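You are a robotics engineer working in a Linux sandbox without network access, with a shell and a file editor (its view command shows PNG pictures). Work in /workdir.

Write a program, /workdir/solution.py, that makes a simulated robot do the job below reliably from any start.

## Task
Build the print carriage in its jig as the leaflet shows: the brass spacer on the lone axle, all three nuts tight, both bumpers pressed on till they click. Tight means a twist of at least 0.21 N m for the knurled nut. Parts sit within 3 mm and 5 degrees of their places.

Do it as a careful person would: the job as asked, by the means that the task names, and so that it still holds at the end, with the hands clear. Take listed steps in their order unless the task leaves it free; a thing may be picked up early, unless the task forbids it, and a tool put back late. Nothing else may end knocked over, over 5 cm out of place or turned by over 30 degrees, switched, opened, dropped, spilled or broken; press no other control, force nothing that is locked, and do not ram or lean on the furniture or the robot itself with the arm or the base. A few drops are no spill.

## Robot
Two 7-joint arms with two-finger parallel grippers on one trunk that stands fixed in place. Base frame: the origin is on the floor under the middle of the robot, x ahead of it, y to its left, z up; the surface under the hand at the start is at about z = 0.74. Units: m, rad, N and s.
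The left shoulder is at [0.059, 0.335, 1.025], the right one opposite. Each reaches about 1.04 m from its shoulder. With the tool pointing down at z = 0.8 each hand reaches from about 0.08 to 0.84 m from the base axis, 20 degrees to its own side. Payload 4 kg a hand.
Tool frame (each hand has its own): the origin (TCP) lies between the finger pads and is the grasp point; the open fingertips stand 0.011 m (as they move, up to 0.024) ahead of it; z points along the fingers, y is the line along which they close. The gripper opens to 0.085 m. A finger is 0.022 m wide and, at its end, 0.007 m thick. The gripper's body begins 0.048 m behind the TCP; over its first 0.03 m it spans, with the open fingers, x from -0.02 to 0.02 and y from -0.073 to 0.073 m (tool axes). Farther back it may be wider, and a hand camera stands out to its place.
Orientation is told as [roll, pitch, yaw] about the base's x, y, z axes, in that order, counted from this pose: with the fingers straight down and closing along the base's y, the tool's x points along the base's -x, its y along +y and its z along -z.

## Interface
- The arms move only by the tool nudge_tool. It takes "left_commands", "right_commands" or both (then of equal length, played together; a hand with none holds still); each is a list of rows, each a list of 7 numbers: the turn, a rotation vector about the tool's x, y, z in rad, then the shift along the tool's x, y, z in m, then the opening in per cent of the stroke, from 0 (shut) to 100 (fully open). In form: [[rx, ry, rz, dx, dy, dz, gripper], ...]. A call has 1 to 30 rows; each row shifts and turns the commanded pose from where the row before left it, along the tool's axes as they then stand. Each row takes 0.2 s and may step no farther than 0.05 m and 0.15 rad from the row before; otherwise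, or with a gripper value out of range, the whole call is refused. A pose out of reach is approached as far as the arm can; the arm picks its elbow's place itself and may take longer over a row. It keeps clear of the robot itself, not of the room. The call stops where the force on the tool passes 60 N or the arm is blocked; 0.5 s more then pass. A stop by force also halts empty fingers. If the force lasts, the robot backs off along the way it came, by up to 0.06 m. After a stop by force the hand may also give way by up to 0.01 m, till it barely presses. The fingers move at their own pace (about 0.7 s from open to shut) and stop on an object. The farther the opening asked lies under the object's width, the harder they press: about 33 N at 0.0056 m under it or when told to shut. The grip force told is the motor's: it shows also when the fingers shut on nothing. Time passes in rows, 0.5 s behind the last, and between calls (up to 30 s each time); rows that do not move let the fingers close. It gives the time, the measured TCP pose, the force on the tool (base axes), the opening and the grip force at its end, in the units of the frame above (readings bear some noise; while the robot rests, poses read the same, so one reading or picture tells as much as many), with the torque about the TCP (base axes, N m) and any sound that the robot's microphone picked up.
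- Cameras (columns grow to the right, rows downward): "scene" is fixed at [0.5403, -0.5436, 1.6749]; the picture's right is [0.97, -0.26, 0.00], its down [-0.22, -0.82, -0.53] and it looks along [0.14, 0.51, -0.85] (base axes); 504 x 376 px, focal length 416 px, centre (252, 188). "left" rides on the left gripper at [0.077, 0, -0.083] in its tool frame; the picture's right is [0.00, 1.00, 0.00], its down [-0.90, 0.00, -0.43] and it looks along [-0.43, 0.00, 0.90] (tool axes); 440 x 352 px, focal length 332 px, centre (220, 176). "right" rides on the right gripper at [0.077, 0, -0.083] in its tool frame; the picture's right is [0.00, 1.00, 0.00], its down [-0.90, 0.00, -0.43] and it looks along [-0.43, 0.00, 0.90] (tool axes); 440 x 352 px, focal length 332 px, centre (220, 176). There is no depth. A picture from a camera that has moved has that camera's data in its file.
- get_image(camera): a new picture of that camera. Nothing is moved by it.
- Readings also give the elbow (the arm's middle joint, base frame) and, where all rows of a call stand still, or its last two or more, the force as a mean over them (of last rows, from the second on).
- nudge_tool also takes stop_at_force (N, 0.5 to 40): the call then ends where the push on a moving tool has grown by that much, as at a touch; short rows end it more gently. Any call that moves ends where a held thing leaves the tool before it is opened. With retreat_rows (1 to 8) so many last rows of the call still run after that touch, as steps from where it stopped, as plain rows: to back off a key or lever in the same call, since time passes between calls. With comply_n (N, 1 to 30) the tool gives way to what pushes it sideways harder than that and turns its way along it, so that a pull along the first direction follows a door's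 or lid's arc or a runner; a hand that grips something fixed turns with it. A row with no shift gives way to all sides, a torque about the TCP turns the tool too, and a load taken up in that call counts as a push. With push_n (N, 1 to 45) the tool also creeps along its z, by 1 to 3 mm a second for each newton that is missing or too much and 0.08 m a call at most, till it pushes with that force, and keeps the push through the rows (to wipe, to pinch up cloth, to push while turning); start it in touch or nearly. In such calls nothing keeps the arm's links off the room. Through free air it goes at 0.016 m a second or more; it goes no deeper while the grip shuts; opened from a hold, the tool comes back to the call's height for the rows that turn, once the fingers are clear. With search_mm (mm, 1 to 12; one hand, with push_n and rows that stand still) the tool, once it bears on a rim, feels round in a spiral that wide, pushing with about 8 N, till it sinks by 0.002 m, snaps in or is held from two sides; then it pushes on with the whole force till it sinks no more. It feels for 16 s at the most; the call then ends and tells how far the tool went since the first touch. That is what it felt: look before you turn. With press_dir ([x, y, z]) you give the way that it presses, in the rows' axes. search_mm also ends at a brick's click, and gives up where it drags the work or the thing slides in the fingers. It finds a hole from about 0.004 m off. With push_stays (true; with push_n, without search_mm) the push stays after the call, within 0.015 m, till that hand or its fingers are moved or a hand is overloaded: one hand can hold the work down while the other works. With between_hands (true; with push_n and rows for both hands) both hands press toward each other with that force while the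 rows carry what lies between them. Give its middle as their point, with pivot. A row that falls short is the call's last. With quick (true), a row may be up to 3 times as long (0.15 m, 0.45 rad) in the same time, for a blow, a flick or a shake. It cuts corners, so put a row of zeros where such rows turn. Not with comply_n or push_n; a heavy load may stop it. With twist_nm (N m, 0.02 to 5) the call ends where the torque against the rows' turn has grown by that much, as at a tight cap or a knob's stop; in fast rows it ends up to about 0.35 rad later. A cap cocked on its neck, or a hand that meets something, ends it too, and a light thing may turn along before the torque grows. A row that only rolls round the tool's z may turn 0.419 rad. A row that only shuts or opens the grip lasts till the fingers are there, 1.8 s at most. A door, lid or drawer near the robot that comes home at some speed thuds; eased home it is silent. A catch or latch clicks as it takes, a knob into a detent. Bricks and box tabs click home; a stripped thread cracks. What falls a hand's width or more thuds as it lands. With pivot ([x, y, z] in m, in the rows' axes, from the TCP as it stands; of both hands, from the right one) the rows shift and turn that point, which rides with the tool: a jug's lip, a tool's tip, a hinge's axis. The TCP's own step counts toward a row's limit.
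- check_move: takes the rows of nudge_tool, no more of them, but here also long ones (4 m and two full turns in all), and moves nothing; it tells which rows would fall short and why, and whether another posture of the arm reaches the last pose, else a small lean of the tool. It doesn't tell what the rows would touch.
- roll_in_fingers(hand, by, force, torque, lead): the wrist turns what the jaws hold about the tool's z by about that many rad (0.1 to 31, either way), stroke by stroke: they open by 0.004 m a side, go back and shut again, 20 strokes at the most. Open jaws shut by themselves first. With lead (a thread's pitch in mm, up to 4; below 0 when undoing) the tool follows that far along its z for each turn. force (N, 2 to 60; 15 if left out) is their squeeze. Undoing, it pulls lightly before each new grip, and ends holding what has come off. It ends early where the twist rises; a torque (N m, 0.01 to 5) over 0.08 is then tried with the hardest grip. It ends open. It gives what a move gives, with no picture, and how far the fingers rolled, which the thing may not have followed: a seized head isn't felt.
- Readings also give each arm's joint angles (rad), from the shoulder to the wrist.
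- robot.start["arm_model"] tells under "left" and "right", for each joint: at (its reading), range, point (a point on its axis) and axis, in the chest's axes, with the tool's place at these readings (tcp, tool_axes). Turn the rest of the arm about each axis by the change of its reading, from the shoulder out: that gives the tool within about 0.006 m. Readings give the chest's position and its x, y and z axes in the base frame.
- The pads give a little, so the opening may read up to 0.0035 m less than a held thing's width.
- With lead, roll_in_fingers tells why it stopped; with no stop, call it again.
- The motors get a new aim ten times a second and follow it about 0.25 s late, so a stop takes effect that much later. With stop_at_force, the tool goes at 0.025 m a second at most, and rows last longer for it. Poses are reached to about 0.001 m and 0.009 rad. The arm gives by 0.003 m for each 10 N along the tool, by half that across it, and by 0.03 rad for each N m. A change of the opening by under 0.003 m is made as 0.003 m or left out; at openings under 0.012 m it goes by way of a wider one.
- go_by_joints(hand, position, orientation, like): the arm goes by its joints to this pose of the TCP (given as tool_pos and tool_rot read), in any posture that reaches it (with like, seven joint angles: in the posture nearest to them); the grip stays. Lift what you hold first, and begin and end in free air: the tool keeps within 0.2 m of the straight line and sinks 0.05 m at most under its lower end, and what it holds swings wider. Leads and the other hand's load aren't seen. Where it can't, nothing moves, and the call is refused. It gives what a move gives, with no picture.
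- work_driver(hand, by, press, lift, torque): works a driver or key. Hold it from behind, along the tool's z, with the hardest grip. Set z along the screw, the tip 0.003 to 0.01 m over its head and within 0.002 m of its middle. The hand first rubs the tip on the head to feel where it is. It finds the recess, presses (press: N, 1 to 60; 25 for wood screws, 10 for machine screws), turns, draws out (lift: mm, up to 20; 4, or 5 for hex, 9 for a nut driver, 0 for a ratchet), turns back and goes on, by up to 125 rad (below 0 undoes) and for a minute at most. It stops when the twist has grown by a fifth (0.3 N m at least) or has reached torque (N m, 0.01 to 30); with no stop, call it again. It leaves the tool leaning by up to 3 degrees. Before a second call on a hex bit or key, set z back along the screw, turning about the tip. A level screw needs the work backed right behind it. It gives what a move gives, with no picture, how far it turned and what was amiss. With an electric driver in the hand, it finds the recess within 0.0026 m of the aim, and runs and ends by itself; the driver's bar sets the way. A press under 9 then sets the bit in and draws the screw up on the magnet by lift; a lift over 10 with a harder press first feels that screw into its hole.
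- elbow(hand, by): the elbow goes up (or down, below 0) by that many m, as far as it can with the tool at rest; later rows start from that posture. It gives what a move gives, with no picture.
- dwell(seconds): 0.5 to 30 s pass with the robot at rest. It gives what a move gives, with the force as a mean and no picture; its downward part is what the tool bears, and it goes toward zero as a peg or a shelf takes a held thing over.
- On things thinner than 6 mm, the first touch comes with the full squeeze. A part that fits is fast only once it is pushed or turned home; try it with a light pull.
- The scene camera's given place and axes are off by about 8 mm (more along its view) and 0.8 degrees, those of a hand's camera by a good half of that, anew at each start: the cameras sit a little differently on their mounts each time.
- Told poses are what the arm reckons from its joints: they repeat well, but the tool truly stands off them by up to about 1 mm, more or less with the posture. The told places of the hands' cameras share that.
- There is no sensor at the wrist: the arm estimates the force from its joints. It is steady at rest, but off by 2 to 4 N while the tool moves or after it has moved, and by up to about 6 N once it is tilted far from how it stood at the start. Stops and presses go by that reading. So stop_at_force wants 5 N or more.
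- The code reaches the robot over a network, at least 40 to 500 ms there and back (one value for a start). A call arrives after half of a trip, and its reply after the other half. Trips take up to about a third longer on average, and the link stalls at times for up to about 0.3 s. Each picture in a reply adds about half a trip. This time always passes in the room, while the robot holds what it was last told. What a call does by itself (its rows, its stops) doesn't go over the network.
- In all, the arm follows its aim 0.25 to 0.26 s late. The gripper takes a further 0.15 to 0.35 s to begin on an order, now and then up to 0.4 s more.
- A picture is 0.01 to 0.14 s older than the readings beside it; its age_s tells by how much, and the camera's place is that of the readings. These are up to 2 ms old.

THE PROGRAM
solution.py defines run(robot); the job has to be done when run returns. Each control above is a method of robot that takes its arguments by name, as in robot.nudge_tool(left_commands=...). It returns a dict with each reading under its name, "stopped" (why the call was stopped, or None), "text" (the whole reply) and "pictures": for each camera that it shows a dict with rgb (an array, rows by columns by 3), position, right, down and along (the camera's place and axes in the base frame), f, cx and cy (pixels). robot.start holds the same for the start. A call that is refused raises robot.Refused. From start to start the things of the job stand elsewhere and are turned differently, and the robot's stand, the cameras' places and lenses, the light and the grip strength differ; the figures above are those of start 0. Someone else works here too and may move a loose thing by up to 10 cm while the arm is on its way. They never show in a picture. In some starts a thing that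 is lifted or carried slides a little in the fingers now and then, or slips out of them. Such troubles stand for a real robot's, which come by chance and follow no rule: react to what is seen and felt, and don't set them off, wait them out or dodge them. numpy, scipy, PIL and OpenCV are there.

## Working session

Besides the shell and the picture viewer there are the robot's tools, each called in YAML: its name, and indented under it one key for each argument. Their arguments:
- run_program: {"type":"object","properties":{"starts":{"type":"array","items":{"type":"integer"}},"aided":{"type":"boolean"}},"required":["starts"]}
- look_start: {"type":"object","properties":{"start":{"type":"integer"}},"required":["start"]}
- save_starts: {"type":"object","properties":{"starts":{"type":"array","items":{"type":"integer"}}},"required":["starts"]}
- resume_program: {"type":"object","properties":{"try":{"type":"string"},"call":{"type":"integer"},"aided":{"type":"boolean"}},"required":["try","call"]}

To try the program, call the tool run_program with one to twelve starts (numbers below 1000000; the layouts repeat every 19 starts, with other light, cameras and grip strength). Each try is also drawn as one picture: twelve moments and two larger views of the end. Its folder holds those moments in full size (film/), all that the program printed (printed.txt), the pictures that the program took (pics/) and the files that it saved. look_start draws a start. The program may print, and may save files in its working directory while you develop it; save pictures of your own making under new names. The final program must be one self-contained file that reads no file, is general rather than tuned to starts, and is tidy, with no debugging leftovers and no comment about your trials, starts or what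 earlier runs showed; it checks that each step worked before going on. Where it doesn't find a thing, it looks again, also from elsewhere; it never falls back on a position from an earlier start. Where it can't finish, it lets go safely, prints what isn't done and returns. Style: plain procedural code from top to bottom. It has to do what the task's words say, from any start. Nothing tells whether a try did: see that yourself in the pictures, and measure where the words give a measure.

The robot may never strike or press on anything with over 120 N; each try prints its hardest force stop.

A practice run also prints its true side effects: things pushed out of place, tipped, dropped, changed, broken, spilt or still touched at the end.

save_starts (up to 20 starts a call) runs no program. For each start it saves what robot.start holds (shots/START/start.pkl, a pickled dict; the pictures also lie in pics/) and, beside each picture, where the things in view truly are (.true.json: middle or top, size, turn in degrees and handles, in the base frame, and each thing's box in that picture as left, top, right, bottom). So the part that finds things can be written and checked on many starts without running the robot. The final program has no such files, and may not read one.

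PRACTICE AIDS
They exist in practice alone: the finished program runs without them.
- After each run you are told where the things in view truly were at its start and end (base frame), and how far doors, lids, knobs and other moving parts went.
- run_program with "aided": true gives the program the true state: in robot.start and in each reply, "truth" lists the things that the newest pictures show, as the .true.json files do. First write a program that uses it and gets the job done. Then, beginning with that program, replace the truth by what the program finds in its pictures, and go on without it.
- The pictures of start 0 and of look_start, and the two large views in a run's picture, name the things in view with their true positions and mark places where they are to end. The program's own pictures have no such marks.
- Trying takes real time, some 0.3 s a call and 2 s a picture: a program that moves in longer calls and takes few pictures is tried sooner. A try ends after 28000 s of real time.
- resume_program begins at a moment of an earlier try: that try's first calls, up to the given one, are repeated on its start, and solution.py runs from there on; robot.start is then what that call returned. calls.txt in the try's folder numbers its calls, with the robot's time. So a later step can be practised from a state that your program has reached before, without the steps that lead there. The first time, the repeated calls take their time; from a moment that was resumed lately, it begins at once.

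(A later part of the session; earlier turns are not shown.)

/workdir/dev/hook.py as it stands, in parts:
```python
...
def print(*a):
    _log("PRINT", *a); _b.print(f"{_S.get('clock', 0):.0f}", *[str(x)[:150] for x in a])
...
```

```bash
cd /workdir && cat src/e_plan.py src/f_job.py; cat dev/hook.py dev/build.sh
```

```text
# ---------------------------------------------------------------- planning

def make_grip(kind, x, y, turn, lean):
    """A hold on a part at (x, y) of its own frame: the TCP's offset in the hand's level axes, its turn and lean."""
    lead = tip_lead(WIDTH[kind])
    height = TIP_GAP[kind] + 0.011 * abs(np.sin(lean)) + lead * np.cos(lean)
    offset = turned([x, y, 0.0], -turn) + [(0.015 - lead) * np.sin(lean), 0, height]
    return SimpleNamespace(kind=kind, offset=offset, turn=turn, lean=lean)


def grips_on(kind, lean, to_fit):
    """The holds on a part. The yoke is fitted by its stem, but may be fetched by its bar."""
    if kind != "yoke":
        return [make_grip(kind, 0, 0, np.pi / 6, lean)]
    holds = [(0.004, 0, 0)] + ([] if to_fit else [(0.034, 0.03, np.pi / 2), (0.034, -0.03, np.pi / 2)])
    return [make_grip(kind, x, y, turn + flip, lean) for x, y, turn in holds for flip in (0, np.pi)]


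def holding_pose(grip, pose):
    """The pose of the hand that holds a part at this pose."""
    yaw = pose[3] + grip.turn
    return np.r_[pose[:3] + turned(grip.offset, yaw), 0.0, -grip.lean, yaw]


def held_pose(grip, pose):
    """The pose of the part that a hand at this pose holds."""
    return np.r_[pose[:3] - turned(grip.offset, pose[5]), pose[5] - grip.turn]


def obstacles(state, target=None):
    """Points on top of all that stands on the table. What is not known is taken to rise steeply."""
    depth = MAP_CELL * ndimage.distance_transform_edt(~state.open_table)
    shell = (depth > MAP_CELL) & (depth < 0.12)
    unknown = state.ground[shell] + np.outer(2.5 * depth[shell], [0, 0, 1])
    level = grid(0.0, 0.14, 0.005).reshape(-1, 3)
    jig = level[box_distance(level, *JIG_HALF) == 0]
    carriage = level[box_distance(level, 0.055, 0.08) == 0] + [0, 0, 0.06]
    parts = [placed(outline(part.kind)[:, :3], part.pose) for part in state.parts if part is not target]
    return np.vstack([unknown, placed(jig, state.jig), placed(carriage, state.jig), *parts])


def crowding(pose, kind, points):
    """A cost for what comes near the open fingers, their links, the camera or the wrist."""
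    points = (points[np.linalg.norm(points[:, :2] - pose[:2], axis=1) < 0.2] - pose[:3]) @ hand_axes(pose)
    points[:, 1] = abs(points[:, 1])
    inner = WIDTH[kind] / 2 + 0.008
    boxes = [((-0.011, inner, -0.02), (0.011, inner + 0.01, 0.024)), ((-0.02, 0, -0.09), (0.02, 0.073, -0.02)),
             ((0.02, 0, -0.115), (0.1, 0.025, -0.07)), ((-0.055, 0, -0.25), (0.085, 0.05, -0.09))]
    gaps = np.array([np.linalg.norm(points - np.clip(points, low, high), axis=1).min(initial=1) for low, high in boxes])
    return np.sum(2 * np.maximum(1 - gaps / 0.02, 0) ** 2 + 10 * (gaps < 0.001))


def best_pose(hand, grip, pose, lift, points=None):
    """The cost and pose of the best way to hold a part at this pose and lift it so far; infinite if there is none."""
    symmetry = {"brass spacer": 6, "yoke": 1}.get(grip.kind, 24)
    options = [(np.inf, None)]
    for turn in np.arange(symmetry) * 2 * np.pi / symmetry:
        option = holding_pose(grip, pose + [0, 0, 0, turn])
        if reaches(hand, raised(option, lift)):
            cost = 0.15 * abs(twist(hand, option) - 0.4) + 2 * max(-SIDE[hand] * heading(hand, option) - 0.5, 0)
            options.append((cost + (0 if points is None else crowding(option, grip.kind, points)), option))
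    return min(options, key=lambda option: option[0])


def seat_pose(state, hand, seat):
    return np.r_[placed(seat, state.plate[hand]), state.plate[hand][3]]


def seat_depth(kind, seat):
    """How far a part goes down over its peg or axle."""
    return (PEG_TOP if kind == "bumper" else AXLE_TOP) - seat[2]


def ways_to_fit(state, kind, seat):
    """The ways to reach a seat: cost, hand, grip and the part's pose there. A nut is best turned upright."""
    for hand in SIDE:
        for lean in (0.0, 0.02, 0.04, 0.06, 0.08, 0.1):
            for grip in grips_on(kind, lean, True):
                cost, pose = best_pose(hand, grip, seat_pose(state, hand, seat), seat_depth(kind, seat) + 0.004)
                if cost < np.inf:
                    yield cost + lean * (200 if kind == "nut" else 20), hand, grip, held_pose(grip, pose)


def way_to_fetch(part, points):
    """The best hand and grip for taking a part up, with its cost."""
    best = (np.inf, None, None)
    for tip in np.arange(0, 0.62, 0.04):
        for hand in SIDE:
            for grip in [grip for lean in {tip, -tip} for grip in grips_on(part.kind, lean, False)]:
                if 4 * tip < best[0]:
                    cost, _ = best_pose(hand, grip, part.pose, 0.03, points)
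                    best = min(best, (cost + 4 * tip, hand, grip), key=lambda way: way[0])
    return best


def plan_move(state, kind, seats):
    """The next move: a part goes to a seat, or first to a place where the hand that will fit it can take it."""
    parts, ways = parts_of(state, kind), [list(ways_to_fit(state, kind, seat)) for seat in seats]
    plans = []
    for part in parts:
        points = obstacles(state, part)
        fetch_cost, fetcher, fetch_grip = way_to_fetch(part, points)
        plans.append([])
        for seat, fits in zip(seats, ways):
            fit_cost, fitter, *_ = min(fits, key=lambda way: way[0], default=(np.inf, None))
            plan = SimpleNamespace(cost=fetch_cost + fit_cost + 3, part=part, hand=fetcher, grip=fetch_grip,
                                   seat=None, fitter=fitter)
            for cost, hand, grip, goal in fits:
                if cost < plan.cost:
                    cost += best_pose(hand, grip, part.pose, 0.03, points)[0]
                if cost < plan.cost:
                    plan = SimpleNamespace(cost=cost, part=part, hand=hand, grip=grip, seat=seat, goal=goal)
            plans[-1].append(plan)
    pairs = zip(*linear_sum_assignment([[min(plan.cost, 1000) for plan in row] for row in plans]))
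    plan = min((plans[row][column] for row, column in pairs), key=lambda plan: plan.cost)
    if plan.cost == np.inf:
        state.parts = [part for part in state.parts if part.kind != kind]
        raise RuntimeError(f"no {kind} can be brought to its seat from where it was seen")
    return plan


def resting_pose(state, hand, fitter):
    """The hand's pose for setting its part down on the nearest free spot that the fitter reaches with ease."""
    grip, now, points = state.held, state.aim[hand], obstacles(state)
    tree, edge = cKDTree(points[:, :2]), outline(grip.kind)[:, :3]
    spots = grid([state.jig[0] - 0.04, 0, TABLE + grip.offset[2]], 0.45, 0.01).reshape(-1, 3)
    radius = np.linalg.norm((spots - SHOULDER[fitter])[:, :2], axis=1)
    spots = spots[(abs(spots[:, 0] - state.jig[0] + 0.04) < 0.15) & (radius > 0.32) & (radius < 0.67)]
    spots = spots[np.argsort(np.linalg.norm(spots - now[:3], axis=1))]
    for room in (0.035, 0.022, 0.01):
        for spot in spots[tree.query(spots[:, :2])[0] > room + 0.01]:
            pose = hand_at(hand, spot, np.clip(twist(hand, now), 0.25, 5.1), grip.lean)
            if (reaches(hand, raised(pose, 0.04)) and SIDE[fitter] * heading(fitter, spot) > -0.85
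                    and tree.query(placed(edge, held_pose(grip, pose))[:, :2])[0].min() > room
                    and crowding(pose, grip.kind, points) < 1):
                return pose
    raise RuntimeError(f"there is no room to set the {grip.kind} down")


# ---------------------------------------------------------------- handling

def still_held(state, hand):
    return state.held is not None and width(state, hand) > WIDTH[state.held.kind] - 0.008


def held_shift(state, hand):
    """How far the held part is seen from where it should be in the fingers, and the trust in that."""
    view = look(state, hand)
    expected = held_pose(state.held, measured(state, hand))
    pose, trust = locate(view, state.held.kind, expected, 0.006)
    return np.r_[turned((pose - expected)[:3], -state.aim[hand][5])[:2], pose[3] - expected[3]], trust


def look_round(state, hand, lost):
    """Strike off a part that is not where it was seen, and look at the place from higher up."""
    state.parts = [part for part in state.parts if part is not lost]
    above = hand_at(hand, raised(lost.pose[:3], 0.22), 0.3, 0.15)
    travel(state, hand, within_reach(hand, drawn_back(state, hand, above)))
    take_note(state, look(state, hand))


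def confirm(state, hand, part, pose):
    """Look at a part from behind its holding pose. Returns it as seen now, if it is still there."""
    travel(state, hand, within_reach(hand, pose - np.r_[0.08 * hand_axes(pose)[:, 2], 0, 0, 0]))
    state.parts = [other for other in state.parts if other is not part]
    for seen in take_note(state, look(state, hand)):
        if seen.kind == part.kind and np.linalg.norm((seen.pose - part.pose)[:2]) < 0.02:
            return seen
    look_round(state, hand, part)
    raise RuntimeError(f"the {part.kind} is no longer where it was seen")


def pick_up(state, hand, part, grip):
    kind = part.kind
    set_opening(state, hand, STROKE)
    part = confirm(state, hand, part, best_pose(hand, grip, part.pose, 0.03, obstacles(state, part))[1])
    _, pose = best_pose(hand, grip, part.pose, 0.03, obstacles(state, part))
    if pose is None:
        raise RuntimeError(f"the {kind} has to be taken another way")
    hover = raised(pose, 0.027 - TIP_GAP[kind])
    state.opening[hand] = WIDTH[kind] + (0.02 if kind == "brass spacer" else 0.016)
    if abs(wrapped(hover[5] - state.aim[hand][5])) < 0.6:
        move(state, hand, hover, step=0.02)
    else:
        travel(state, hand, hover)
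    seen, trust = locate(look(state, hand), kind, part.pose, 0.005)
    if trust < 0.5 or np.linalg.norm((seen - part.pose)[:2]) > 0.004:
        look_round(state, hand, part)
        raise RuntimeError(f"the {kind} is not between the fingers")
    move(state, hand, hover + np.r_[(seen - part.pose)[:2], 0, 0, 0, 0])
    if lower(state, hand, pose[2], 0.004) and measured(state, hand)[2] > pose[2] + 0.003:
        raise RuntimeError(f"the fingers met something beside the {kind}")
    set_opening(state, hand, 0.0)
    if not -0.004 < width(state, hand) - WIDTH[kind] < 0.0015:
        raise RuntimeError(f"the fingers did not close squarely on the {kind}")
    offset = turned(measured(state, hand)[:3] - seen[:3], -pose[5])
    state.held = SimpleNamespace(**{**vars(grip), "offset": np.array([offset[0], grip.offset[1], offset[2]])})
    state.held.shift, _ = held_shift(state, hand)
    state.parts = [other for other in state.parts if other is not part]


def let_go(state, hand):
    """Open the fingers a little, and rise clear."""
    set_opening(state, hand, max(width(state, hand) + 0.012, state.opening[hand]))
    state.held = None
    rise(state, hand)


def set_down(state, hand, fitter):
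    pose = resting_pose(state, hand, fitter)
    travel(state, hand, raised(pose, 0.015))
    lower(state, hand, pose[2] - 0.006)
    state.parts.append(SimpleNamespace(kind=state.held.kind, pose=held_pose(state.held, pose), trust=0.5))
    let_go(state, hand)


def press(state, hand, push, rows, **options):
    """Press straight down with a force."""
    down = -hand_axes(state.aim[hand])[2]
    nudge(state, hand, [STILL] * rows, push_n=push, press_dir=down.tolist(), **options)


def bring_over(state, hand, pose, depth):
    """Carry the held part to just over its peg or axle, and take up the arm's slack."""
    travel(state, hand, within_reach(hand, raised(pose, depth + 0.012)))
    shift, trust = held_shift(state, hand)
    near = raised(pose, depth + 0.004)
    move(state, hand, near, step=0.003)
    state.aim[hand][[0, 1, 5]] = measured(state, hand)[[0, 1, 5]]
    move(state, hand, near)


def slide_on(state, hand, height, slack):
    """Lower the held part until it rests with the hand near this height. Where it is caught, feel for the hole."""
    for _ in range(6):
        before = measured(state, hand)[2]
        lower(state, hand, height - 0.006)
        if not still_held(state, hand):
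            break
        if measured(state, hand)[2] < height + slack:
            return
        if measured(state, hand)[2] > before - 0.002:
            press(state, hand, 12, 2, search_mm=4)
    raise RuntimeError(f"the {state.held.kind} does not go down onto its seat")


def press_home(state, hand, pose):
    """Press a bumper down its peg until it clicks: first in the fingers, then with the shut fingertips."""
    for push in (25, 42):
        if not state.clicked:
            press(state, hand, push, 8)
    for push in (30, 45):
        if not state.clicked:
            let_go(state, hand)
            set_opening(state, hand, 0.0)
            move(state, hand, raised(pose, 0.025), step=0.01)
            lower(state, hand, pose[2] + 0.012)
            press(state, hand, push, 12)
    if not state.clicked:
        print("The bumper has not clicked.")


def screw_down(state, hand):
    """Turn a nut down its thread until it is tight."""
    rolled = 0.0
    for _ in range(6):
        state.reply = state.robot.roll_in_fingers(hand=hand, by=31, lead=1.25, torque=0.38)
        rolled += state.reply["fingers rolled"]
        if state.reply["stopped"]:
            break
    state.aim[hand], state.opening[hand], state.held = measured(state, hand), width(state, hand), None
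    if rolled < 20 or not state.reply["stopped"]:
        raise RuntimeError("the nut does not run down its thread")


def seen_seated(state, hand, kind, seat):
    """Whether a picture shows a part of this kind on the seat."""
    pose = seat_pose(state, hand, seat)
    state.opening[hand] = STROKE
    travel(state, hand, within_reach(hand, hand_at(hand, raised(pose[:3], 0.08), 0.4)))
    view = look(state, hand)
    seen, trust = locate(view, kind, pose, 0.004)
    colour, inner, outer = COLOUR_RING[kind]
    face = ring(pose[:2], pose[2] + HEIGHT[kind], (inner + outer) / 2000, 0, 0)[None, :, :3]
    return colours(view, face)[colour].mean() > 0.4 and trust > 0.3 and np.linalg.norm((seen - pose)[:2]) < 0.003


def fit(state, hand, seat, goal):
    kind, pose = state.held.kind, holding_pose(state.held, goal)
    bring_over(state, hand, pose, seat_depth(kind, seat))
    state.clicked = False
    slide_on(state, hand, pose[2], {"bumper": 0.008, "nut": 0.02}.get(kind, 0.01))
    if kind == "bumper":
        press_home(state, hand, pose)
    if kind == "nut":
        screw_down(state, hand)
    let_go(state, hand)
    if not seen_seated(state, hand, kind, seat):
        print(f"The {kind} is not seen on its seat.")


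def stand_back(state):
    """Set down what is held, and park both arms."""
    for hand in SIDE:
        if not np.array_equal(state.aim[hand], park_pose(hand)):
            if still_held(state, hand):
                rise(state, hand)
                set_down(state, hand, hand)
            else:
                let_go(state, hand)
            park(state, hand)


# ---------------------------------------------------------------- the job

def do_step(state, kind, seats):
    """Fit a part of this kind to each of the seats. Returns the seats that stay empty."""
    seats = list(seats)
    for _ in range(8 * len(seats) + 4):
        try:
            stand_back(state)
            if seats and not parts_of(state, kind):
                search_table(state, kind)
            if not seats or not parts_of(state, kind):
                break
            plan = plan_move(state, kind, seats)
            pick_up(state, plan.hand, plan.part, plan.grip)
            if plan.seat is None:
                set_down(state, plan.hand, plan.fitter)
            else:
                fit(state, plan.hand, plan.seat, plan.goal)
                seats.remove(plan.seat)
            park(state, plan.hand)
        except (RuntimeError, state.robot.Refused) as trouble:
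            print(f"Trying again: {trouble}.")
    return seats


def run(robot):
    state = SimpleNamespace(robot=robot, reply=robot.start, aim={}, opening=dict.fromkeys(SIDE, STROKE), held=None,
                            clicked=False, colour={}, mount={}, plate={}, parts=[], dice=np.random.default_rng(0))
    steps = list(STEPS)
    try:
        for hand in SIDE:
            settle(state, hand)
        state.jig = find_plate(state)
        state.ground = grid([*state.jig[:2], TABLE], 0.7, MAP_CELL)
        state.open_table = np.zeros(state.ground.shape[:2], bool)
        for hand in SIDE:
            get_bearings(state, hand)
        while steps and not do_step(state, *steps[0]):
            steps.pop(0)
        stand_back(state)
        travel(state, "right", hand_at("right", raised(state.jig[:3], 0.17) - [0.06, 0.04, 0], 0.3))
    except (RuntimeError, robot.Refused) as trouble:
        print(f"Giving up: {trouble}.")
    if steps:
        print("Not done:", ", ".join(kind + "s" * (len(seats) > 1) for kind, seats in steps))
    else:
        print("The carriage is built.")


# ================================================================ development hook
import builtins as _b, time as _t, pickle as _p, traceback as _tb
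_LOG = open("log.txt", "w"); _S = {}
np.set_printoptions(suppress=True, linewidth=200, legacy="1.25")
def _log(*a):
    _b.print(f"{_S.get('clock', 0):6.1f} #{_S.get('n', 0):<3d}", *a, file=_LOG); _LOG.flush()
def print(*a):
    _log("PRINT", *a); _b.print(f"{_S.get('clock', 0):.0f}", *[str(x)[:150] for x in a])
class _Robot:
    def __init__(self, robot): self._r = robot; self.start = robot.start; self.Refused = robot.Refused
    def __getattr__(self, name):
        def call(**k):
            try: r = getattr(self._r, name)(**k)
            except self.Refused as e:
                _log("REFUSED", name, e); raise
            _S["n"] = _S.get("n", 0) + 1
            if name == "get_image":
                _S["truth"] = r.get("truth"); _S["pic"] = r["pictures"][k["camera"]]; return r
            _S["clock"] = r.get("clock", 0)
            h = k.get("hand") or ("left" if "left_commands" in k else "right")
            opts = {a: b for a, b in k.items() if a in ("stop_at_force", "push_n", "by", "torque")}
            extra = [l for l in r["text"].splitlines() if any(w in l for w in ("heard", "stopped", "went", "rolled", "strokes"))]
            _log("  .", name[:5], h[0], len(k.get(h + "_commands", [])), opts or "", r[h + "_tool_pos"], r[h + "_tool_rot"], "F", r[h + "_wrist_force"], "w", r[h + "_width"], *[l[:150] for l in extra])
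            return r
        return call
def _short(x):
    if isinstance(x, np.ndarray): return str(np.round(x, 4).tolist()) if x.size < 8 else "arr"
    if isinstance(x, SimpleNamespace): return "" if hasattr(x, "robot") or hasattr(x, "rgb") else "{" + " ".join(f"{k}={_short(v)}" for k, v in vars(x).items()) + "}"
    if isinstance(x, (list, tuple)): return "(" + ",".join(map(_short, x[:14])) + ")"
    return f"{x:.4g}" if isinstance(x, float) else str(x)
def _wrap(name, args=True):
    f = globals()[name]
    def g(*a, **k):
        t = _t.process_time(); r = f(*a, **k)
        _log(name.upper(), *([_short(x) for x in a] if args else []), "->", _short(r), f"[{_t.process_time() - t:.1f}s]"); return r
    globals()[name] = g
for _n in ("find_plate", "plan_move", "held_shift", "seen_seated", "resting_pose", "bring_over", "search_table"): _wrap(_n)
for _n in ("calibrate", "confirm"): _wrap(_n, False)
_locate = locate
def locate(view, kind, guess, within, *a):
    pose, trust = _locate(view, kind, guess, within, *a)
    if _tb.extract_stack(limit=2)[0].name not in ("spot_parts", "calibrate", "<listcomp>", "spot_plate"):
        _log("locate", kind, "d(mm)", np.round((pose - guess) * 1000, 1).tolist(), f"{trust:.2f}")
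    return pose, trust
_colours = colours
def colours(view, points):
    r = _colours(view, points)
    if points.shape[0] == 1: _log("colours", {k: round(float(v.mean()), 2) for k, v in r.items() if v.any()})
    return r
_do_step = do_step
def do_step(state, kind, seats):
    _log("STEP", kind, [(p.kind[:3], *np.round(p.pose[:2], 3).tolist()) for p in state.parts])
    _p.dump({k: v for k, v in vars(state).items() if k not in ("robot", "ground", "reply")}, open(f"state_{kind.replace(' ', '_')}.pkl", "wb"))
    if kind == _STOP: return seats
    return _do_step(state, kind, seats)
_run = run
def run(robot):
    try: _run(_Robot(robot))
    except Exception:
        _log(_tb.format_exc()); raise
_STOP = None
#!/bin/bash
# build.sh            -> clean solution.py ; build.sh dbg ["extra python"] -> with hook
cd /workdir; cat src/*.py > solution.py; cp solution.py dev/sol.py
if [ "$1" = dbg ]; then cat dev/hook.py >> solution.py; echo "$2" >> solution.py; fi
python3 -m py_compile solution.py && wc -l solution.py
```

```bash
cd /workdir && ls runs | tr '\n' ' '; echo; grep -h "roll_" runs/013_start{9,1,3}/log.txt | cut -c1-330 | head -30
```

```text
002_start0 003_start0 004_start0 005_start2 006_start2 007_start2 008_start12 008_start5 008_start8 008_start9 009_start0 009_start12 009_start16 009_start21 009_start28 009_start34 009_start48 009_start7 010_start0 010_start12 010_start21 010_start28 010_start48 010_start7 011_start2 012_start0 012_start12 012_start13 012_start16 012_start5 012_start7 012_start8 012_start9 013_start1 013_start10 013_start11 013_start14 013_start3 013_start4 013_start6 013_start9 
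 611.4 #349   . roll_ r 0 {'by': 31, 'torque': 0.38} [0.6543, 0.0305, 0.8368] [0.011, -0.002, 1.136] F [-2.2, 0.3, -1.1] w 0.0413 fingers rolled: 17.977 strokes: 6
 670.7 #350   . roll_ r 0 {'by': 31, 'torque': 0.38} [0.6541, 0.0308, 0.8341] [0.0, -0.01, 0.787] F [-1.9, -1.0, -0.5] w 0.0413 fingers rolled: 12.915 strokes: 5
 721.3 #351   . roll_ r 0 {'by': 31, 'torque': 0.38} [0.6537, 0.0304, 0.8321] [-0.002, 0.017, -2.15] F [-1.3, -1.3, -1.5] w 0.0413 fingers rolled: 6.946 strokes: 5 stopped: the twist at the wrist rose to the torque asked for
 827.3 #374   . roll_ l 0 {'by': 31, 'torque': 0.38} [0.7238, 0.0883, 0.8371] [-0.009, -0.012, -0.002] F [0.2, -0.5, 1.8] w 0.0413 fingers rolled: 15.708 strokes: 6
 899.9 #375   . roll_ l 0 {'by': 31, 'torque': 0.38} [0.7243, 0.0872, 0.8334] [-0.009, 0.0, -0.012] F [0.0, 0.1, 1.6] w 0.0413 fingers rolled: 15.708 strokes: 6
 949.4 #376   . roll_ l 0 {'by': 31, 'torque': 0.38} [0.7242, 0.0879, 0.832] [0.009, 0.009, 2.779] F [0.8, 0.2, 3.1] w 0.0413 fingers rolled: 6.51 strokes: 5 stopped: the twist at the wrist rose to the torque asked for
1048.4 #399   . roll_ r 0 {'by': 31, 'torque': 0.38} [0.7245, -0.0275, 0.8363] [-0.042, -0.044, 0.866] F [-0.9, -0.5, -1.1] w 0.0413 fingers rolled: 17.977 strokes: 6
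1107.6 #400   . roll_ r 0 {'by': 31, 'torque': 0.38} [0.7248, -0.0278, 0.8334] [-0.028, -0.036, 0.862] F [-1.9, 0.0, -0.7] w 0.0413 fingers rolled: 12.566 strokes: 5
1159.2 #401   . roll_ r 0 {'by': 31, 'torque': 0.38} [0.7232, -0.0283, 0.8316] [0.035, 0.038, -2.376] F [-1.3, -1.3, -1.0] w 0.0413 fingers rolled: 6.964 strokes: 5 stopped: the twist at the wrist rose to the torque asked for
 514.2 #290   . roll_ r 0 {'by': 31, 'torque': 0.38} [0.6241, 0.0227, 0.837] [0.012, 0.0, 1.143] F [0.2, 0.2, -0.1] w 0.0411 fingers rolled: 17.977 strokes: 6
 574.3 #291   . roll_ r 0 {'by': 31, 'torque': 0.38} [0.6232, 0.0225, 0.8335] [0.001, -0.003, 0.787] F [-0.1, 0.5, -0.8] w 0.0411 fingers rolled: 12.915 strokes: 5
 636.5 #292   . roll_ r 0 {'by': 31, 'torque': 0.38} [0.6235, 0.0231, 0.8308] [-0.002, 0.005, -1.787] F [-0.4, -0.3, 0.6] w 0.0407 fingers rolled: 6.946 strokes: 6 stopped: the twist at the wrist rose to the torque asked for
 729.8 #315   . roll_ l 0 {'by': 31, 'torque': 0.38} [0.6247, 0.1388, 0.8383] [0.012, -0.003, -0.34] F [-0.4, 1.8, -2.6] w 0.0411 fingers rolled: 12.915 strokes: 5
 802.8 #316   . roll_ l 0 {'by': 31, 'torque': 0.38} [0.6239, 0.139, 0.8356] [-0.009, -0.009, -0.337] F [1.1, -0.5, -0.4] w 0.0411 fingers rolled: 15.708 strokes: 6
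 856.5 #317   . roll_ l 0 {'by': 31, 'torque': 0.38} [0.6241, 0.1396, 0.8335] [-0.003, 0.009, 0.756] F [0.3, 2.4, 0.5] w 0.0411 fingers rolled: 8.762 strokes: 5 stopped: the twist at the wrist rose to the torque asked for
 981.0 #357   . roll_ r 0 {'by': 31, 'torque': 0.38} [0.5542, 0.0801, 0.8371] [0.007, -0.003, 1.141] F [0.9, -0.9, -0.2] w 0.0411 fingers rolled: 17.977 strokes: 6
1041.4 #358   . roll_ r 0 {'by': 31, 'torque': 0.38} [0.5533, 0.0798, 0.8347] [-0.004, -0.007, 0.775] F [-0.1, 0.3, 0.0] w 0.0411 fingers rolled: 12.915 strokes: 5
1092.4 #359   . roll_ r 0 {'by': 31, 'torque': 0.38} [0.5533, 0.0801, 0.8326] [-0.003, 0.01, -2.115] F [-0.9, -0.9, 0.3] w 0.0411 fingers rolled: 6.964 strokes: 5 stopped: the twist at the wrist rose to the torque asked for
 510.0 #291   . roll_ r 0 {'by': 31, 'torque': 0.38} [0.6243, -0.078, 0.8391] [0.002, -0.005, 0.862] F [-1.8, 0.0, 0.1] w 0.0413 fingers rolled: 17.977 strokes: 6
 570.2 #292   . roll_ r 0 {'by': 31, 'torque': 0.38} [0.6239, -0.0778, 0.8372] [-0.01, -0.005, 0.33] F [-1.4, 0.4, 0.7] w 0.0413 fingers rolled: 13.09 strokes: 5
 621.2 #293   . roll_ r 0 {'by': 31, 'torque': 0.38} [0.6239, -0.0783, 0.8361] [0.007, 0.007, -2.368] F [-1.4, 0.1, -0.5] w 0.0416 fingers rolled: 6.789 strokes: 5 stopped: the twist at the wrist rose to the torque asked for
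 718.8 #316   . roll_ r 0 {'by': 31, 'torque': 0.38} [0.5542, -0.0205, 0.8365] [0.005, 0.0, 1.141] F [-0.7, 1.5, 0.0] w 0.0413 fingers rolled: 17.977 strokes: 6
 779.1 #317   . roll_ r 0 {'by': 31, 'torque': 0.38} [0.5544, -0.0202, 0.8342] [0.005, -0.01, 0.436] F [-1.6, 0.7, -0.2] w 0.0413 fingers rolled: 13.265 strokes: 5
 828.7 #318   . roll_ r 0 {'by': 31, 'torque': 0.38} [0.5539, -0.0199, 0.8322] [-0.002, 0.002, 3.103] F [-1.5, 1.7, -0.4] w 0.0413 fingers rolled: 6.51 strokes: 5 stopped: the twist at the wrist rose to the torque asked for
 929.2 #341   . roll_ r 0 {'by': 31, 'torque': 0.38} [0.6245, 0.0377, 0.8378] [0.009, -0.004, 1.131] F [-1.4, 1.2, -1.0] w 0.0416 fingers rolled: 17.977 strokes: 6
 988.9 #342   . roll_ r 0 {'by': 31, 'torque': 0.38} [0.6242, 0.0378, 0.8365] [0.0, 0.007, 0.775] F [-1.0, 0.7, -0.7] w 0.0424 fingers rolled: 12.915 strokes: 5
1053.0 #343   . roll_ r 0 {'by': 31, 'torque': 0.38} [0.6244, 0.0376, 0.8351] [-0.005, -0.007, -2.199] F [-0.3, 0.4, 0.4] w 0.0413 fingers rolled: 7.924 strokes: 6
1065.3 #344   . roll_ r 0 {'by': 31, 'torque': 0.38} [0.6242, 0.0376, 0.8351] [0.0, -0.009, -2.309] F [-0.5, 0.7, -0.1] w 0.0416 fingers rolled: 0.035 strokes: 2 stopped: the twist at the wrist rose to the torque asked for
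```

```bash
cd /workdir && grep -n "left the tool" runs/01[123]_start*/log.txt | cut -c1-260; ls runs/013_start4 runs/013_start4/film; cat runs/013_start4/printed.txt | head -30
```

```text
runs/013_start10/log.txt:202: 270.0 #185   . nudge l 22  [0.4433, 0.2257, 0.805] [0.0, -0.005, 2.002] F [0.6, 0.5, -1.2] w 0.0328 stopped in row 5 (left hand): the held thing left the tool; the commanded pose is now the measured one
runs/013_start10/log.txt:203: 270.0 #185 PRINT Trying again: the left hand was stopped on its way: stopped in row 5 (left hand): the held thing left the tool; the commanded pose is now the measured one.
runs/013_start11/log.txt:369: 457.8 #318   . nudge r 14  [0.5986, -0.1822, 0.8045] [-0.009, 0.005, -0.11] F [0.4, 0.1, 2.0] w 0.0 stopped in row 6 (right hand): the held thing left the tool; the commanded pose is now the measured one
runs/013_start11/log.txt:370: 457.8 #318 PRINT Trying again: the right hand was stopped on its way: stopped in row 6 (right hand): the held thing left the tool; the commanded pose is now the measured one.
runs/013_start4/log.txt:300: 469.0 #265   . nudge r 30  [0.6195, -0.2125, 0.8663] [0.005, 0.0, -2.838] F [0.3, 0.4, -0.1] w 0.0 heard: thud stopped in row 11 (right hand): the held thing left the tool; the commanded pose is now the measured one
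runs/013_start4/log.txt:301: 469.0 #265 PRINT Trying again: the right hand was stopped on its way: stopped in row 11 (right hand): the held thing left the tool; the commanded pose is now the measured one.
runs/013_start4/log.txt:394: 782.4 #344   . nudge r 21  [0.4382, -0.3723, 0.8051] [0.0, -0.007, -2.262] F [0.0, -1.4, -0.4] w 0.0 stopped in row 4 (right hand): the held thing left the tool; the commanded pose is now the measured one
runs/013_start4/log.txt:395: 782.4 #344 PRINT Trying again: the right hand was stopped on its way: stopped in row 4 (right hand): the held thing left the tool; the commanded pose is now the measured one.
runs/013_start4:
calls.txt
film
film.png
log.txt
pics
printed.txt
solution.py
state_brass_spacer.pkl
state_bumper.pkl
state_nut.pkl
state_round_spacer.pkl
state_wheel.pkl
state_yoke.pkl

runs/013_start4/film:
00_0s.png
01_37s.png
02_91s.png
03_145s.png
04_238s.png
05_368s.png
06_567s.png
07_792s.png
08_1029s.png
09_1268s.png
10_1565s.png
11_1914s.png
469 Trying again: the right hand was stopped on its way: stopped in row 11 (right hand): the held thing left the tool; the commanded pose is now the measu
498 Trying again: the yoke has to be taken another way.
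782 Trying again: the right hand was stopped on its way: stopped in row 4 (right hand): the held thing left the tool; the commanded pose is now the measur
1122 Trying again: the nut is no longer where it was seen.
1166 Trying again: the nut is no longer where it was seen.
1183 Trying again: the nut is no longer where it was seen.
1201 Trying again: the nut is no longer where it was seen.
1218 Trying again: the nut is no longer where it was seen.
1262 Trying again: the nut is no longer where it was seen.
1279 Trying again: the nut is no longer where it was seen.
1366 Trying again: the nut is no longer where it was seen.
1411 Trying again: the nut is no longer where it was seen.
1497 Trying again: the nut is no longer where it was seen.
1514 Trying again: the nut is no longer where it was seen.
1531 Trying again: the nut is no longer where it was seen.
1592 Trying again: the nut is no longer where it was seen.
1609 Trying again: the nut is no longer where it was seen.
1626 Trying again: the nut is no longer where it was seen.
1670 Trying again: the nut is no longer where it was seen.
1688 Trying again: the nut is no longer where it was seen.
1705 Trying again: the nut is no longer where it was seen.
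1722 Trying again: the nut is no longer where it was seen.
1740 Trying again: the nut is no longer where it was seen.
1756 Trying again: the nut is no longer where it was seen.
1773 Trying again: the nut is no longer where it was seen.
1860 Trying again: the nut is no longer where it was seen.
1905 Trying again: the nut is no longer where it was seen.
1914 Not done: nuts
```

```bash
cd /workdir && cat dev/mont.py; ls runs/013_start4/pics | sed -n '100,160p' | tr '\n' ' '; ls runs/013_start11/pics | sed -n '90,160p' | tr '\n' ' '; sed -n 380,400p runs/013_start4/log.txt | cut -c1-250
```

```text
import sys, cv2, numpy as np
# usage: mont.py out scale cols files...
out=sys.argv[1]; sc=float(sys.argv[2]); cols=int(sys.argv[3]); fs=sys.argv[4:]
ims=[]
for f in fs:
    im=cv2.imread(f); im=cv2.resize(im,None,fx=sc,fy=sc,interpolation=cv2.INTER_CUBIC if sc>=1 else cv2.INTER_AREA)
    cv2.putText(im,'/'.join(f.split('/')[-3:]).replace('/pics','').replace('.png',''),(3,12),0,0.4,(0,255,0))
    ims.append(im)
H=max(i.shape[0] for i in ims);W=max(i.shape[1] for i in ims)
ims=[np.pad(i,((0,H-i.shape[0]),(0,W-i.shape[1]),(0,0))) for i in ims]
while len(ims)%cols: ims.append(ims[0]*0)
cv2.imwrite(out,np.vstack([np.hstack(ims[k:k+cols]) for k in range(0,len(ims),cols)]))
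201_left.png 210_left.json 210_left.png 217_left.json 217_left.png 219_left.json 219_left.png 224_left.json 224_left.png 228_left.json 228_left.png 237_left.json 237_left.png 243_left.json 243_left.png 246_left.json 246_left.png 250_left.json 250_left.png 254_left.json 254_left.png 265_left.json 265_left.png 271_right.json 271_right.png 274_right.json 274_right.png 278_right.json 278_right.png 282_right.json 282_right.png 293_right.json 293_right.png 299_right.json 299_right.png 302_right.json 302_right.png 306_right.json 306_right.png 314_left.json 314_left.png 317_left.json 317_left.png 319_left.json 319_left.png 321_left.json 321_left.png 326_right.json 326_right.png 334_right.json 334_right.png 336_right.json 336_right.png 340_right.json 340_right.png 344_right.json 344_right.png 352_right.json 352_right.png 357_right.json 357_right.png 177_left.png 179_left.json 179_left.png 190_left.json 190_left.png 192_left.json 192_left.png 200_left.json 200_left.png 202_left.json 202_left.png 206_left.json 206_left.png 211_left.json 211_left.png 220_left.json 220_left.png 226_left.json 226_left.png 229_left.json 229_left.png 233_left.json 233_left.png 237_left.json 237_left.png 246_left.json 246_left.png 253_right.json 253_right.png 255_right.json 255_right.png 259_right.json 259_right.png 263_right.json 263_right.png 275_right.json 275_right.png 282_left.json 282_left.png 284_left.json 284_left.png 288_left.json 288_left.png 293_left.json 293_left.png 303_left.json 303_left.png 310_right.json 310_right.png 312_right.json 312_right.png 316_right.json 316_right.png 328_left.json 328_left.png 330_left.json 330_left.png 334_left.json 334_left.png 338_left.json 338_left.png 346_left.json 346_left.png 351_right.json 351_right.png 353_right.json 353_right.png 358_right.json 358_right.png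 367_left.json 367_left.png  763.6 #332   . nudge r 12  [0.3819, -0.4507, 0.9986] [0.003, 0.002, -0.955] F [0.8, 0.7, -0.2] w 0.0847
 765.2 #333   . go_by r 0  [0.38, -0.4504, 0.9993] [0.002, 0.002, -0.96] F [1.1, 1.1, 0.5] w 0.0853
 765.2 #333 PLAN_MOVE  nut ((0.034,0.058,0.041),(0.034,-0.058,0.041)) -> {cost=0.3179 part={kind=nut pose=[0.4033, -0.4284, 0.74, -0.422] trust=1} hand=right grip={kind=nut offset=[0.0, 0.0, 0.0287] turn=0.5236 lean=0} seat=(0.034,-0.058,0.041) goal=
 766.5 #334   . nudge r 1  [0.38, -0.4504, 0.9993] [0.002, 0.002, -0.96] F [1.0, 1.1, 0.5] w 0.0853
 770.2 #335   . nudge r 14  [0.4029, -0.4283, 0.8486] [0.003, -0.002, -2.779] F [-0.3, 0.1, 0.2] w 0.0853
 770.2 #336 CONFIRM -> {kind=nut pose=[0.4034, -0.4281, 0.74, 0.1295] trust=1} [0.3s]
 772.6 #337   . nudge r 4  [0.4032, -0.428, 0.7906] [0.0, -0.003, -2.756] F [0.1, -0.6, -0.3] w 0.0441
 772.6 #338 locate nut d(mm) [0.3, -0.0, 0.0, 0.1] 0.98
 774.4 #339   . nudge r 2  [0.4032, -0.4281, 0.7906] [0.0, -0.003, -2.747] F [-0.1, -0.9, 0.5] w 0.0441
 776.8 #340   . nudge r 7 {'stop_at_force': 7} [0.4038, -0.428, 0.7686] [0.0, -0.003, -2.747] F [-0.3, 0.2, 0.2] w 0.0441
 778.9 #341   . nudge r 1  [0.4037, -0.428, 0.7688] [0.0, -0.002, -2.747] F [-0.1, 0.1, 0.3] w 0.0273
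 778.9 #342 locate nut d(mm) [-0.3, 0.5, 0.0, -0.7] 0.98
 778.9 #342 HELD_SHIFT  right -> ([0.0001, -0.0006, -0.0007],0.9778) [0.0s]
 780.9 #343   . nudge r 3  [0.4036, -0.4281, 0.8056] [0.0, -0.002, -2.747] F [-0.4, -0.2, -1.4] w 0.0273
 782.4 #344   . nudge r 21  [0.4382, -0.3723, 0.8051] [0.0, -0.007, -2.262] F [0.0, -1.4, -0.4] w 0.0 stopped in row 4 (right hand): the held thing left the tool; the commanded pose is now the measured one
 782.4 #344 PRINT Trying again: the right hand was stopped on its way: stopped in row 4 (right hand): the held thing left the tool; the commanded pose is now the measured one.
 783.8 #345   . nudge r 1  [0.4384, -0.3721, 0.805] [0.0, -0.007, -2.26] F [-0.1, -0.9, -0.8] w 0.0119
 785.0 #346   . nudge r 2  [0.4384, -0.3721, 0.805] [0.0, -0.007, -2.26] F [-0.1, -0.9, -1.0] w 0.0119
 788.1 #347   . nudge r 11  [0.38, -0.45, 1.0008] [0.002, 0.001, -0.958] F [-1.1, -0.1, 0.0] w 0.0119
 789.5 #348   . go_by r 0  [0.3799, -0.4498, 0.9998] [0.002, 0.002, -0.96] F [-0.1, -0.4, -0.5] w 0.0119
 789.5 #348 PLAN_MOVE  nut ((0.034,0.058,0.041),(0.034,-0.058,0.041)) -> {cost=3.717 part={kind=nut pose=[0.7432, -0.0354, 0.74, 0.0002] trust=1} hand=right grip={kind=nut offset=[0.0007, 0.0, 0.0295] turn=0.5236 lean=-0.08} seat=None fitter=right} [
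```

View /workdir/start0/pics/000_scene.png

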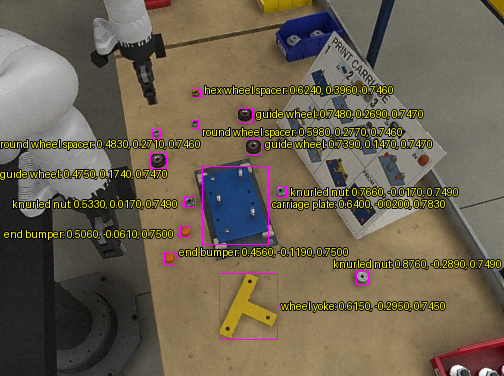

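```bash
cd /workdir && ls runs/013_start4/pics/*.png | sed 's/.*\///' | tr '\n' ' ' | cut -c1-4000 | tail -c 2600; python3 dev/mont.py /tmp/m.png 1.2 3 runs/013_start4/pics/{644,646}_right.png runs/013_start11/pics/{445,447,476,505}_right.png
```

```text
ight.png 336_right.png 340_right.png 344_right.png 352_right.png 357_right.png 359_right.png 363_right.png 368_right.png 381_right.png 386_right.png 388_right.png 392_right.png 402_right.png 404_right.png 408_right.png 419_right.png 421_right.png 426_right.png 430_right.png 443_right.png 447_left.png 449_left.png 451_left.png 453_left.png 455_left.png 457_left.png 461_right.png 463_right.png 465_right.png 467_right.png 469_right.png 471_right.png 476_left.png 478_left.png 480_left.png 482_left.png 484_left.png 486_left.png 490_right.png 495_right.png 497_right.png 503_left.png 505_left.png 507_left.png 509_left.png 512_left.png 514_left.png 518_right.png 523_right.png 525_right.png 532_right.png 534_right.png 541_right.png 543_right.png 551_right.png 553_right.png 559_left.png 561_left.png 563_left.png 565_left.png 567_left.png 569_left.png 573_right.png 578_right.png 580_right.png 588_right.png 590_right.png 596_left.png 598_left.png 600_left.png 602_left.png 604_left.png 606_left.png 610_right.png 612_right.png 614_right.png 616_right.png 618_right.png 620_right.png 624_left.png 626_left.png 629_left.png 631_left.png 633_left.png 635_left.png 639_right.png 644_right.png 646_right.png 652_left.png 654_left.png 656_left.png 658_left.png 660_left.png 662_left.png 666_right.png 671_right.png 674_right.png 680_left.png 682_left.png 684_left.png 686_left.png 688_left.png 690_left.png 694_right.png 696_right.png 698_right.png 700_right.png 702_right.png 704_right.png 708_left.png 710_left.png 712_left.png 714_left.png 716_left.png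 718_left.png 722_right.png 728_right.png 730_right.png 737_right.png 739_right.png 746_right.png 748_right.png 754_left.png 756_left.png 758_left.png 760_left.png 762_left.png 764_left.png 768_right.png 771_right.png 773_right.png 775_right.png 777_right.png 779_right.png 784_right.png 786_right.png 793_right.png 795_right.png 802_right.png 804_right.png 810_left.png 812_left.png 814_left.png 816_left.png 818_left.png 821_left.png 825_right.png 830_right.png 832_right.png 839_right.png 841_right.png 848_right.png 850_right.png 857_right.png 859_right.png 866_right.png 869_right.png 876_right.png 878_right.png 885_right.png 887_right.png 893_left.png 895_left.png 897_left.png 899_left.png 901_left.png 903_left.png 907_right.png 909_right.png 911_right.png 913_right.png 915_right.png 917_right.png 921_left.png 923_left.png 925_left.png 928_left.png 930_left.png 932_left.png 936_right.png 941_right.png 943_right.png 949_left.png 951_left.png 953_left.png 955_left.png 957_left.png 959_left.png 963_right.png 968_right.png 970_right.png 
```

View /tmp/m.png

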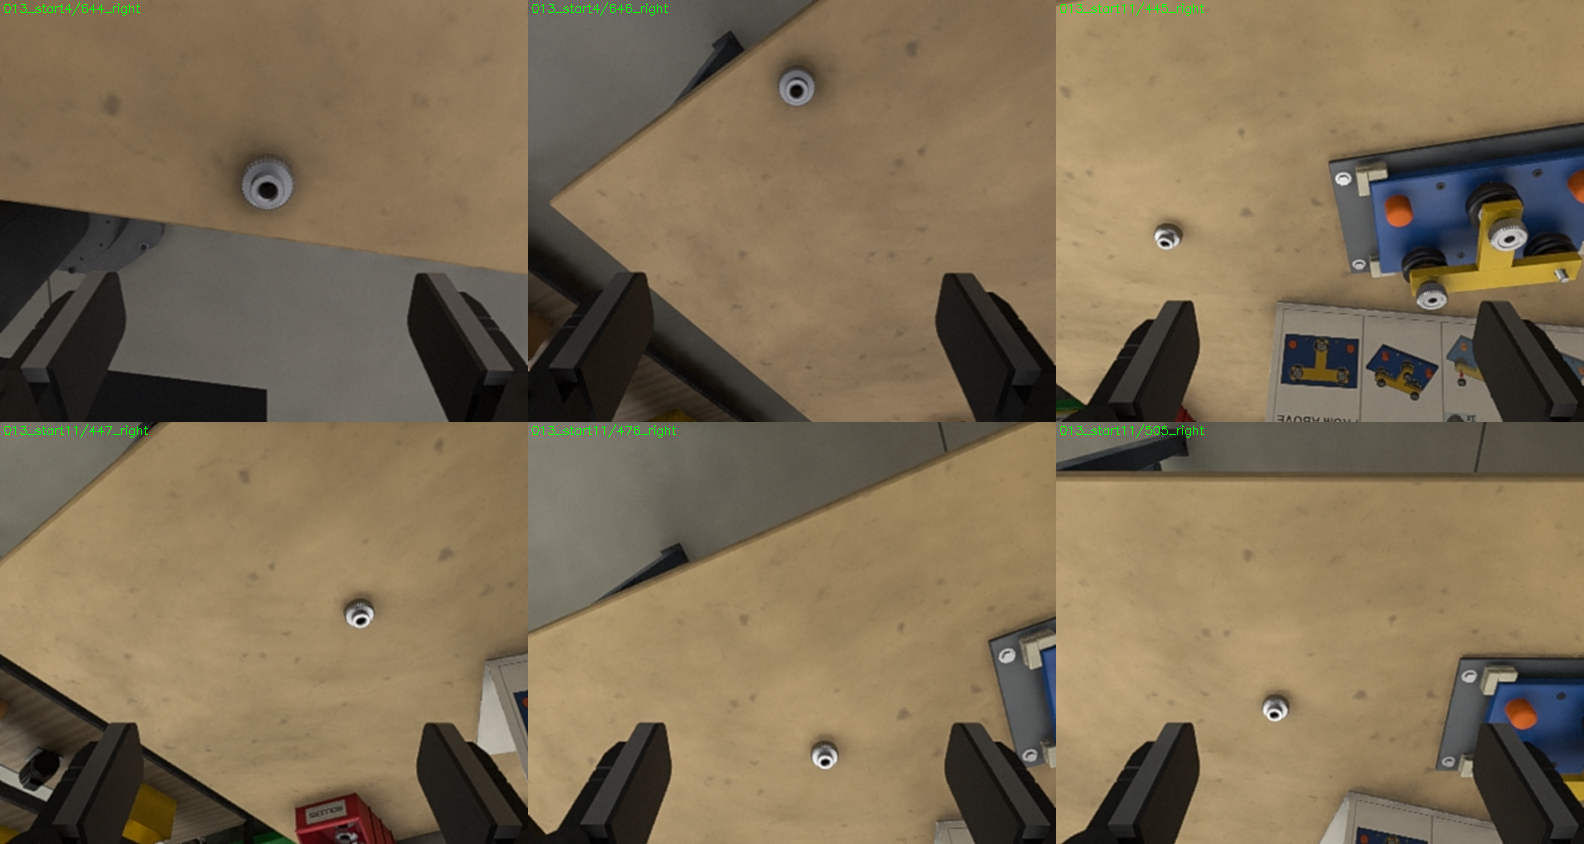

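```bash
cd /workdir
ls dev shots | head -60; python3 -c "
import pickle,numpy as np
s=pickle.load(open('shots/2/start.pkl','rb'))
for j in s['arm_model']['left']['joints'] if 'joints' in s['arm_model']['left'] else s['arm_model']['left'].items(): print(j)
print(s['arm_model']['left'].keys())
"; cat shots/2/pics/*scene.true.json | head -c 1500; nproc
```

```text
dev:
a.png
b.png
base.py
build.sh
c.png
cal.pkl
collect.py
core.py
hook.py
lay.png
lay.py
m.py
mont.py
mounts.pkl
o.txt
s0.png
scenes0.png
scenes1.png
scenes2.png
scenes3.png
sol.py
t_cal.py
t_crop.py
t_geo.py
t_hand.py
t_map.py
t_v1.py
t_v2.py
t_v3.py
tri.py
vis.py

shots:
0
1
10
11
12
13
14
15
16
17
18
2
3
4
5
6
7
8
9
('at', [-0.10263, 0.26581, -0.64664, 1.55439, 0.16197, 1.37549, 2.58291])
('range', [[-3.05433, 3.05433], [-2.19911, 2.19911], [-3.05433, 3.05433], [0.03491, 2.53073], [-3.05433, 3.05433], [-2.04204, 2.04204], [-3.05433, 3.05433]])
('point', [[0.06, 0.33, -0.1284], [0.0595, 0.3353, 0.0], [0.1138, 0.3473, 0.203], [0.1656, 0.3476, 0.407], [0.3358, 0.2337, 0.3676], [0.4239, 0.1785, 0.3471], [0.4238, 0.1783, 0.1796]])
('axis', [[0.0, 0.0, -1.0], [-0.1024, 0.9947, 0.0], [0.2614, 0.0269, 0.9649], [0.4966, 0.8534, -0.1583], [0.8319, -0.52, -0.1938], [0.53, 0.848, -0.0001], [0.0001, -0.0002, -1.0]])
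('slides', [False, False, False, False, False, False, False])
('tcp', [0.4238, 0.1783, 0.0376])
('tool_axes', [[-1.0, 0.0, -0.0001], [0.0, 1.0, -0.0002], [0.0001, -0.0002, -1.0]])
dict_keys(['at', 'range', 'point', 'axis', 'slides', 'tcp', 'tool_axes'])
{"time_s": 0.0, "things": [{"name": "round wheel spacer", "centre": [0.293, 0.2, 0.746], "size": [0.021, 0.021, 0.012], "yaw": -144.0, "tilt": 0, "foot_top_z": [0.74, 0.752], "box": [198, 153, 207, 163]}, {"name": "guide wheel", "centre": [0.618, 0.315, 0.747], "size": [0.044, 0.044, 0.015], "yaw": 17.0, "tilt": 0, "foot_top_z": [0.74, 0.755], "box": [315, 111, 331, 123]}, {"name": "round wheel spacer", "centre": [0.403, 0.347, 0.746], "size": [0.021, 0.021, 0.012], "yaw": -66.0, "tilt": 0, "foot_top_z": [0.74, 0.752], "box": [237, 111, 245, 120]}, {"name": "guide wheel", "centre": [0.32, 0.068, 0.747], "size": [0.044, 0.044, 0.015], "yaw": -80.0, "tilt": 0, "foot_top_z": [0.74, 0.755], "box": [207, 188, 227, 207]}, {"name": "hex wheel spacer", "centre": [0.369, 0.297, 0.746], "size": [0.027, 0.023, 0.012], "yaw": 107.0, "tilt": 0, "foot_top_z": [0.74, 0.752], "box": [225, 124, 235, 134]}, {"name": "guide wheel", "centre": [0.461, 0.253, 0.747], "size": [0.044, 0.044, 0.015], "yaw": 140.0, "tilt": 0, "foot_top_z": [0.74, 0.755], "box": [259, 129, 276, 145]}, {"name": "wheel yoke", "centre": [0.61, -0.16, 0.745], "size": [0.148, 0.1, 0.01], "yaw": 75.0, "tilt": 0, "foot_top_z": [0.74, 0.75], "box": [346, 237, 399, 306]}, {"name": "knurled nut", "centre": [0.64, -0.018, 0.749], "size": [0.028, 0.028, 0.018], "yaw": 102.0, "tilt": 0, "foot_top_z": [0.74, 0.758], "box": [361, 206, 374, 218]}, {"name": "knurled nut", "centre": [0.307, -0.01, 0.749], "size": [0.028, 0.028, 0.018], 2
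```

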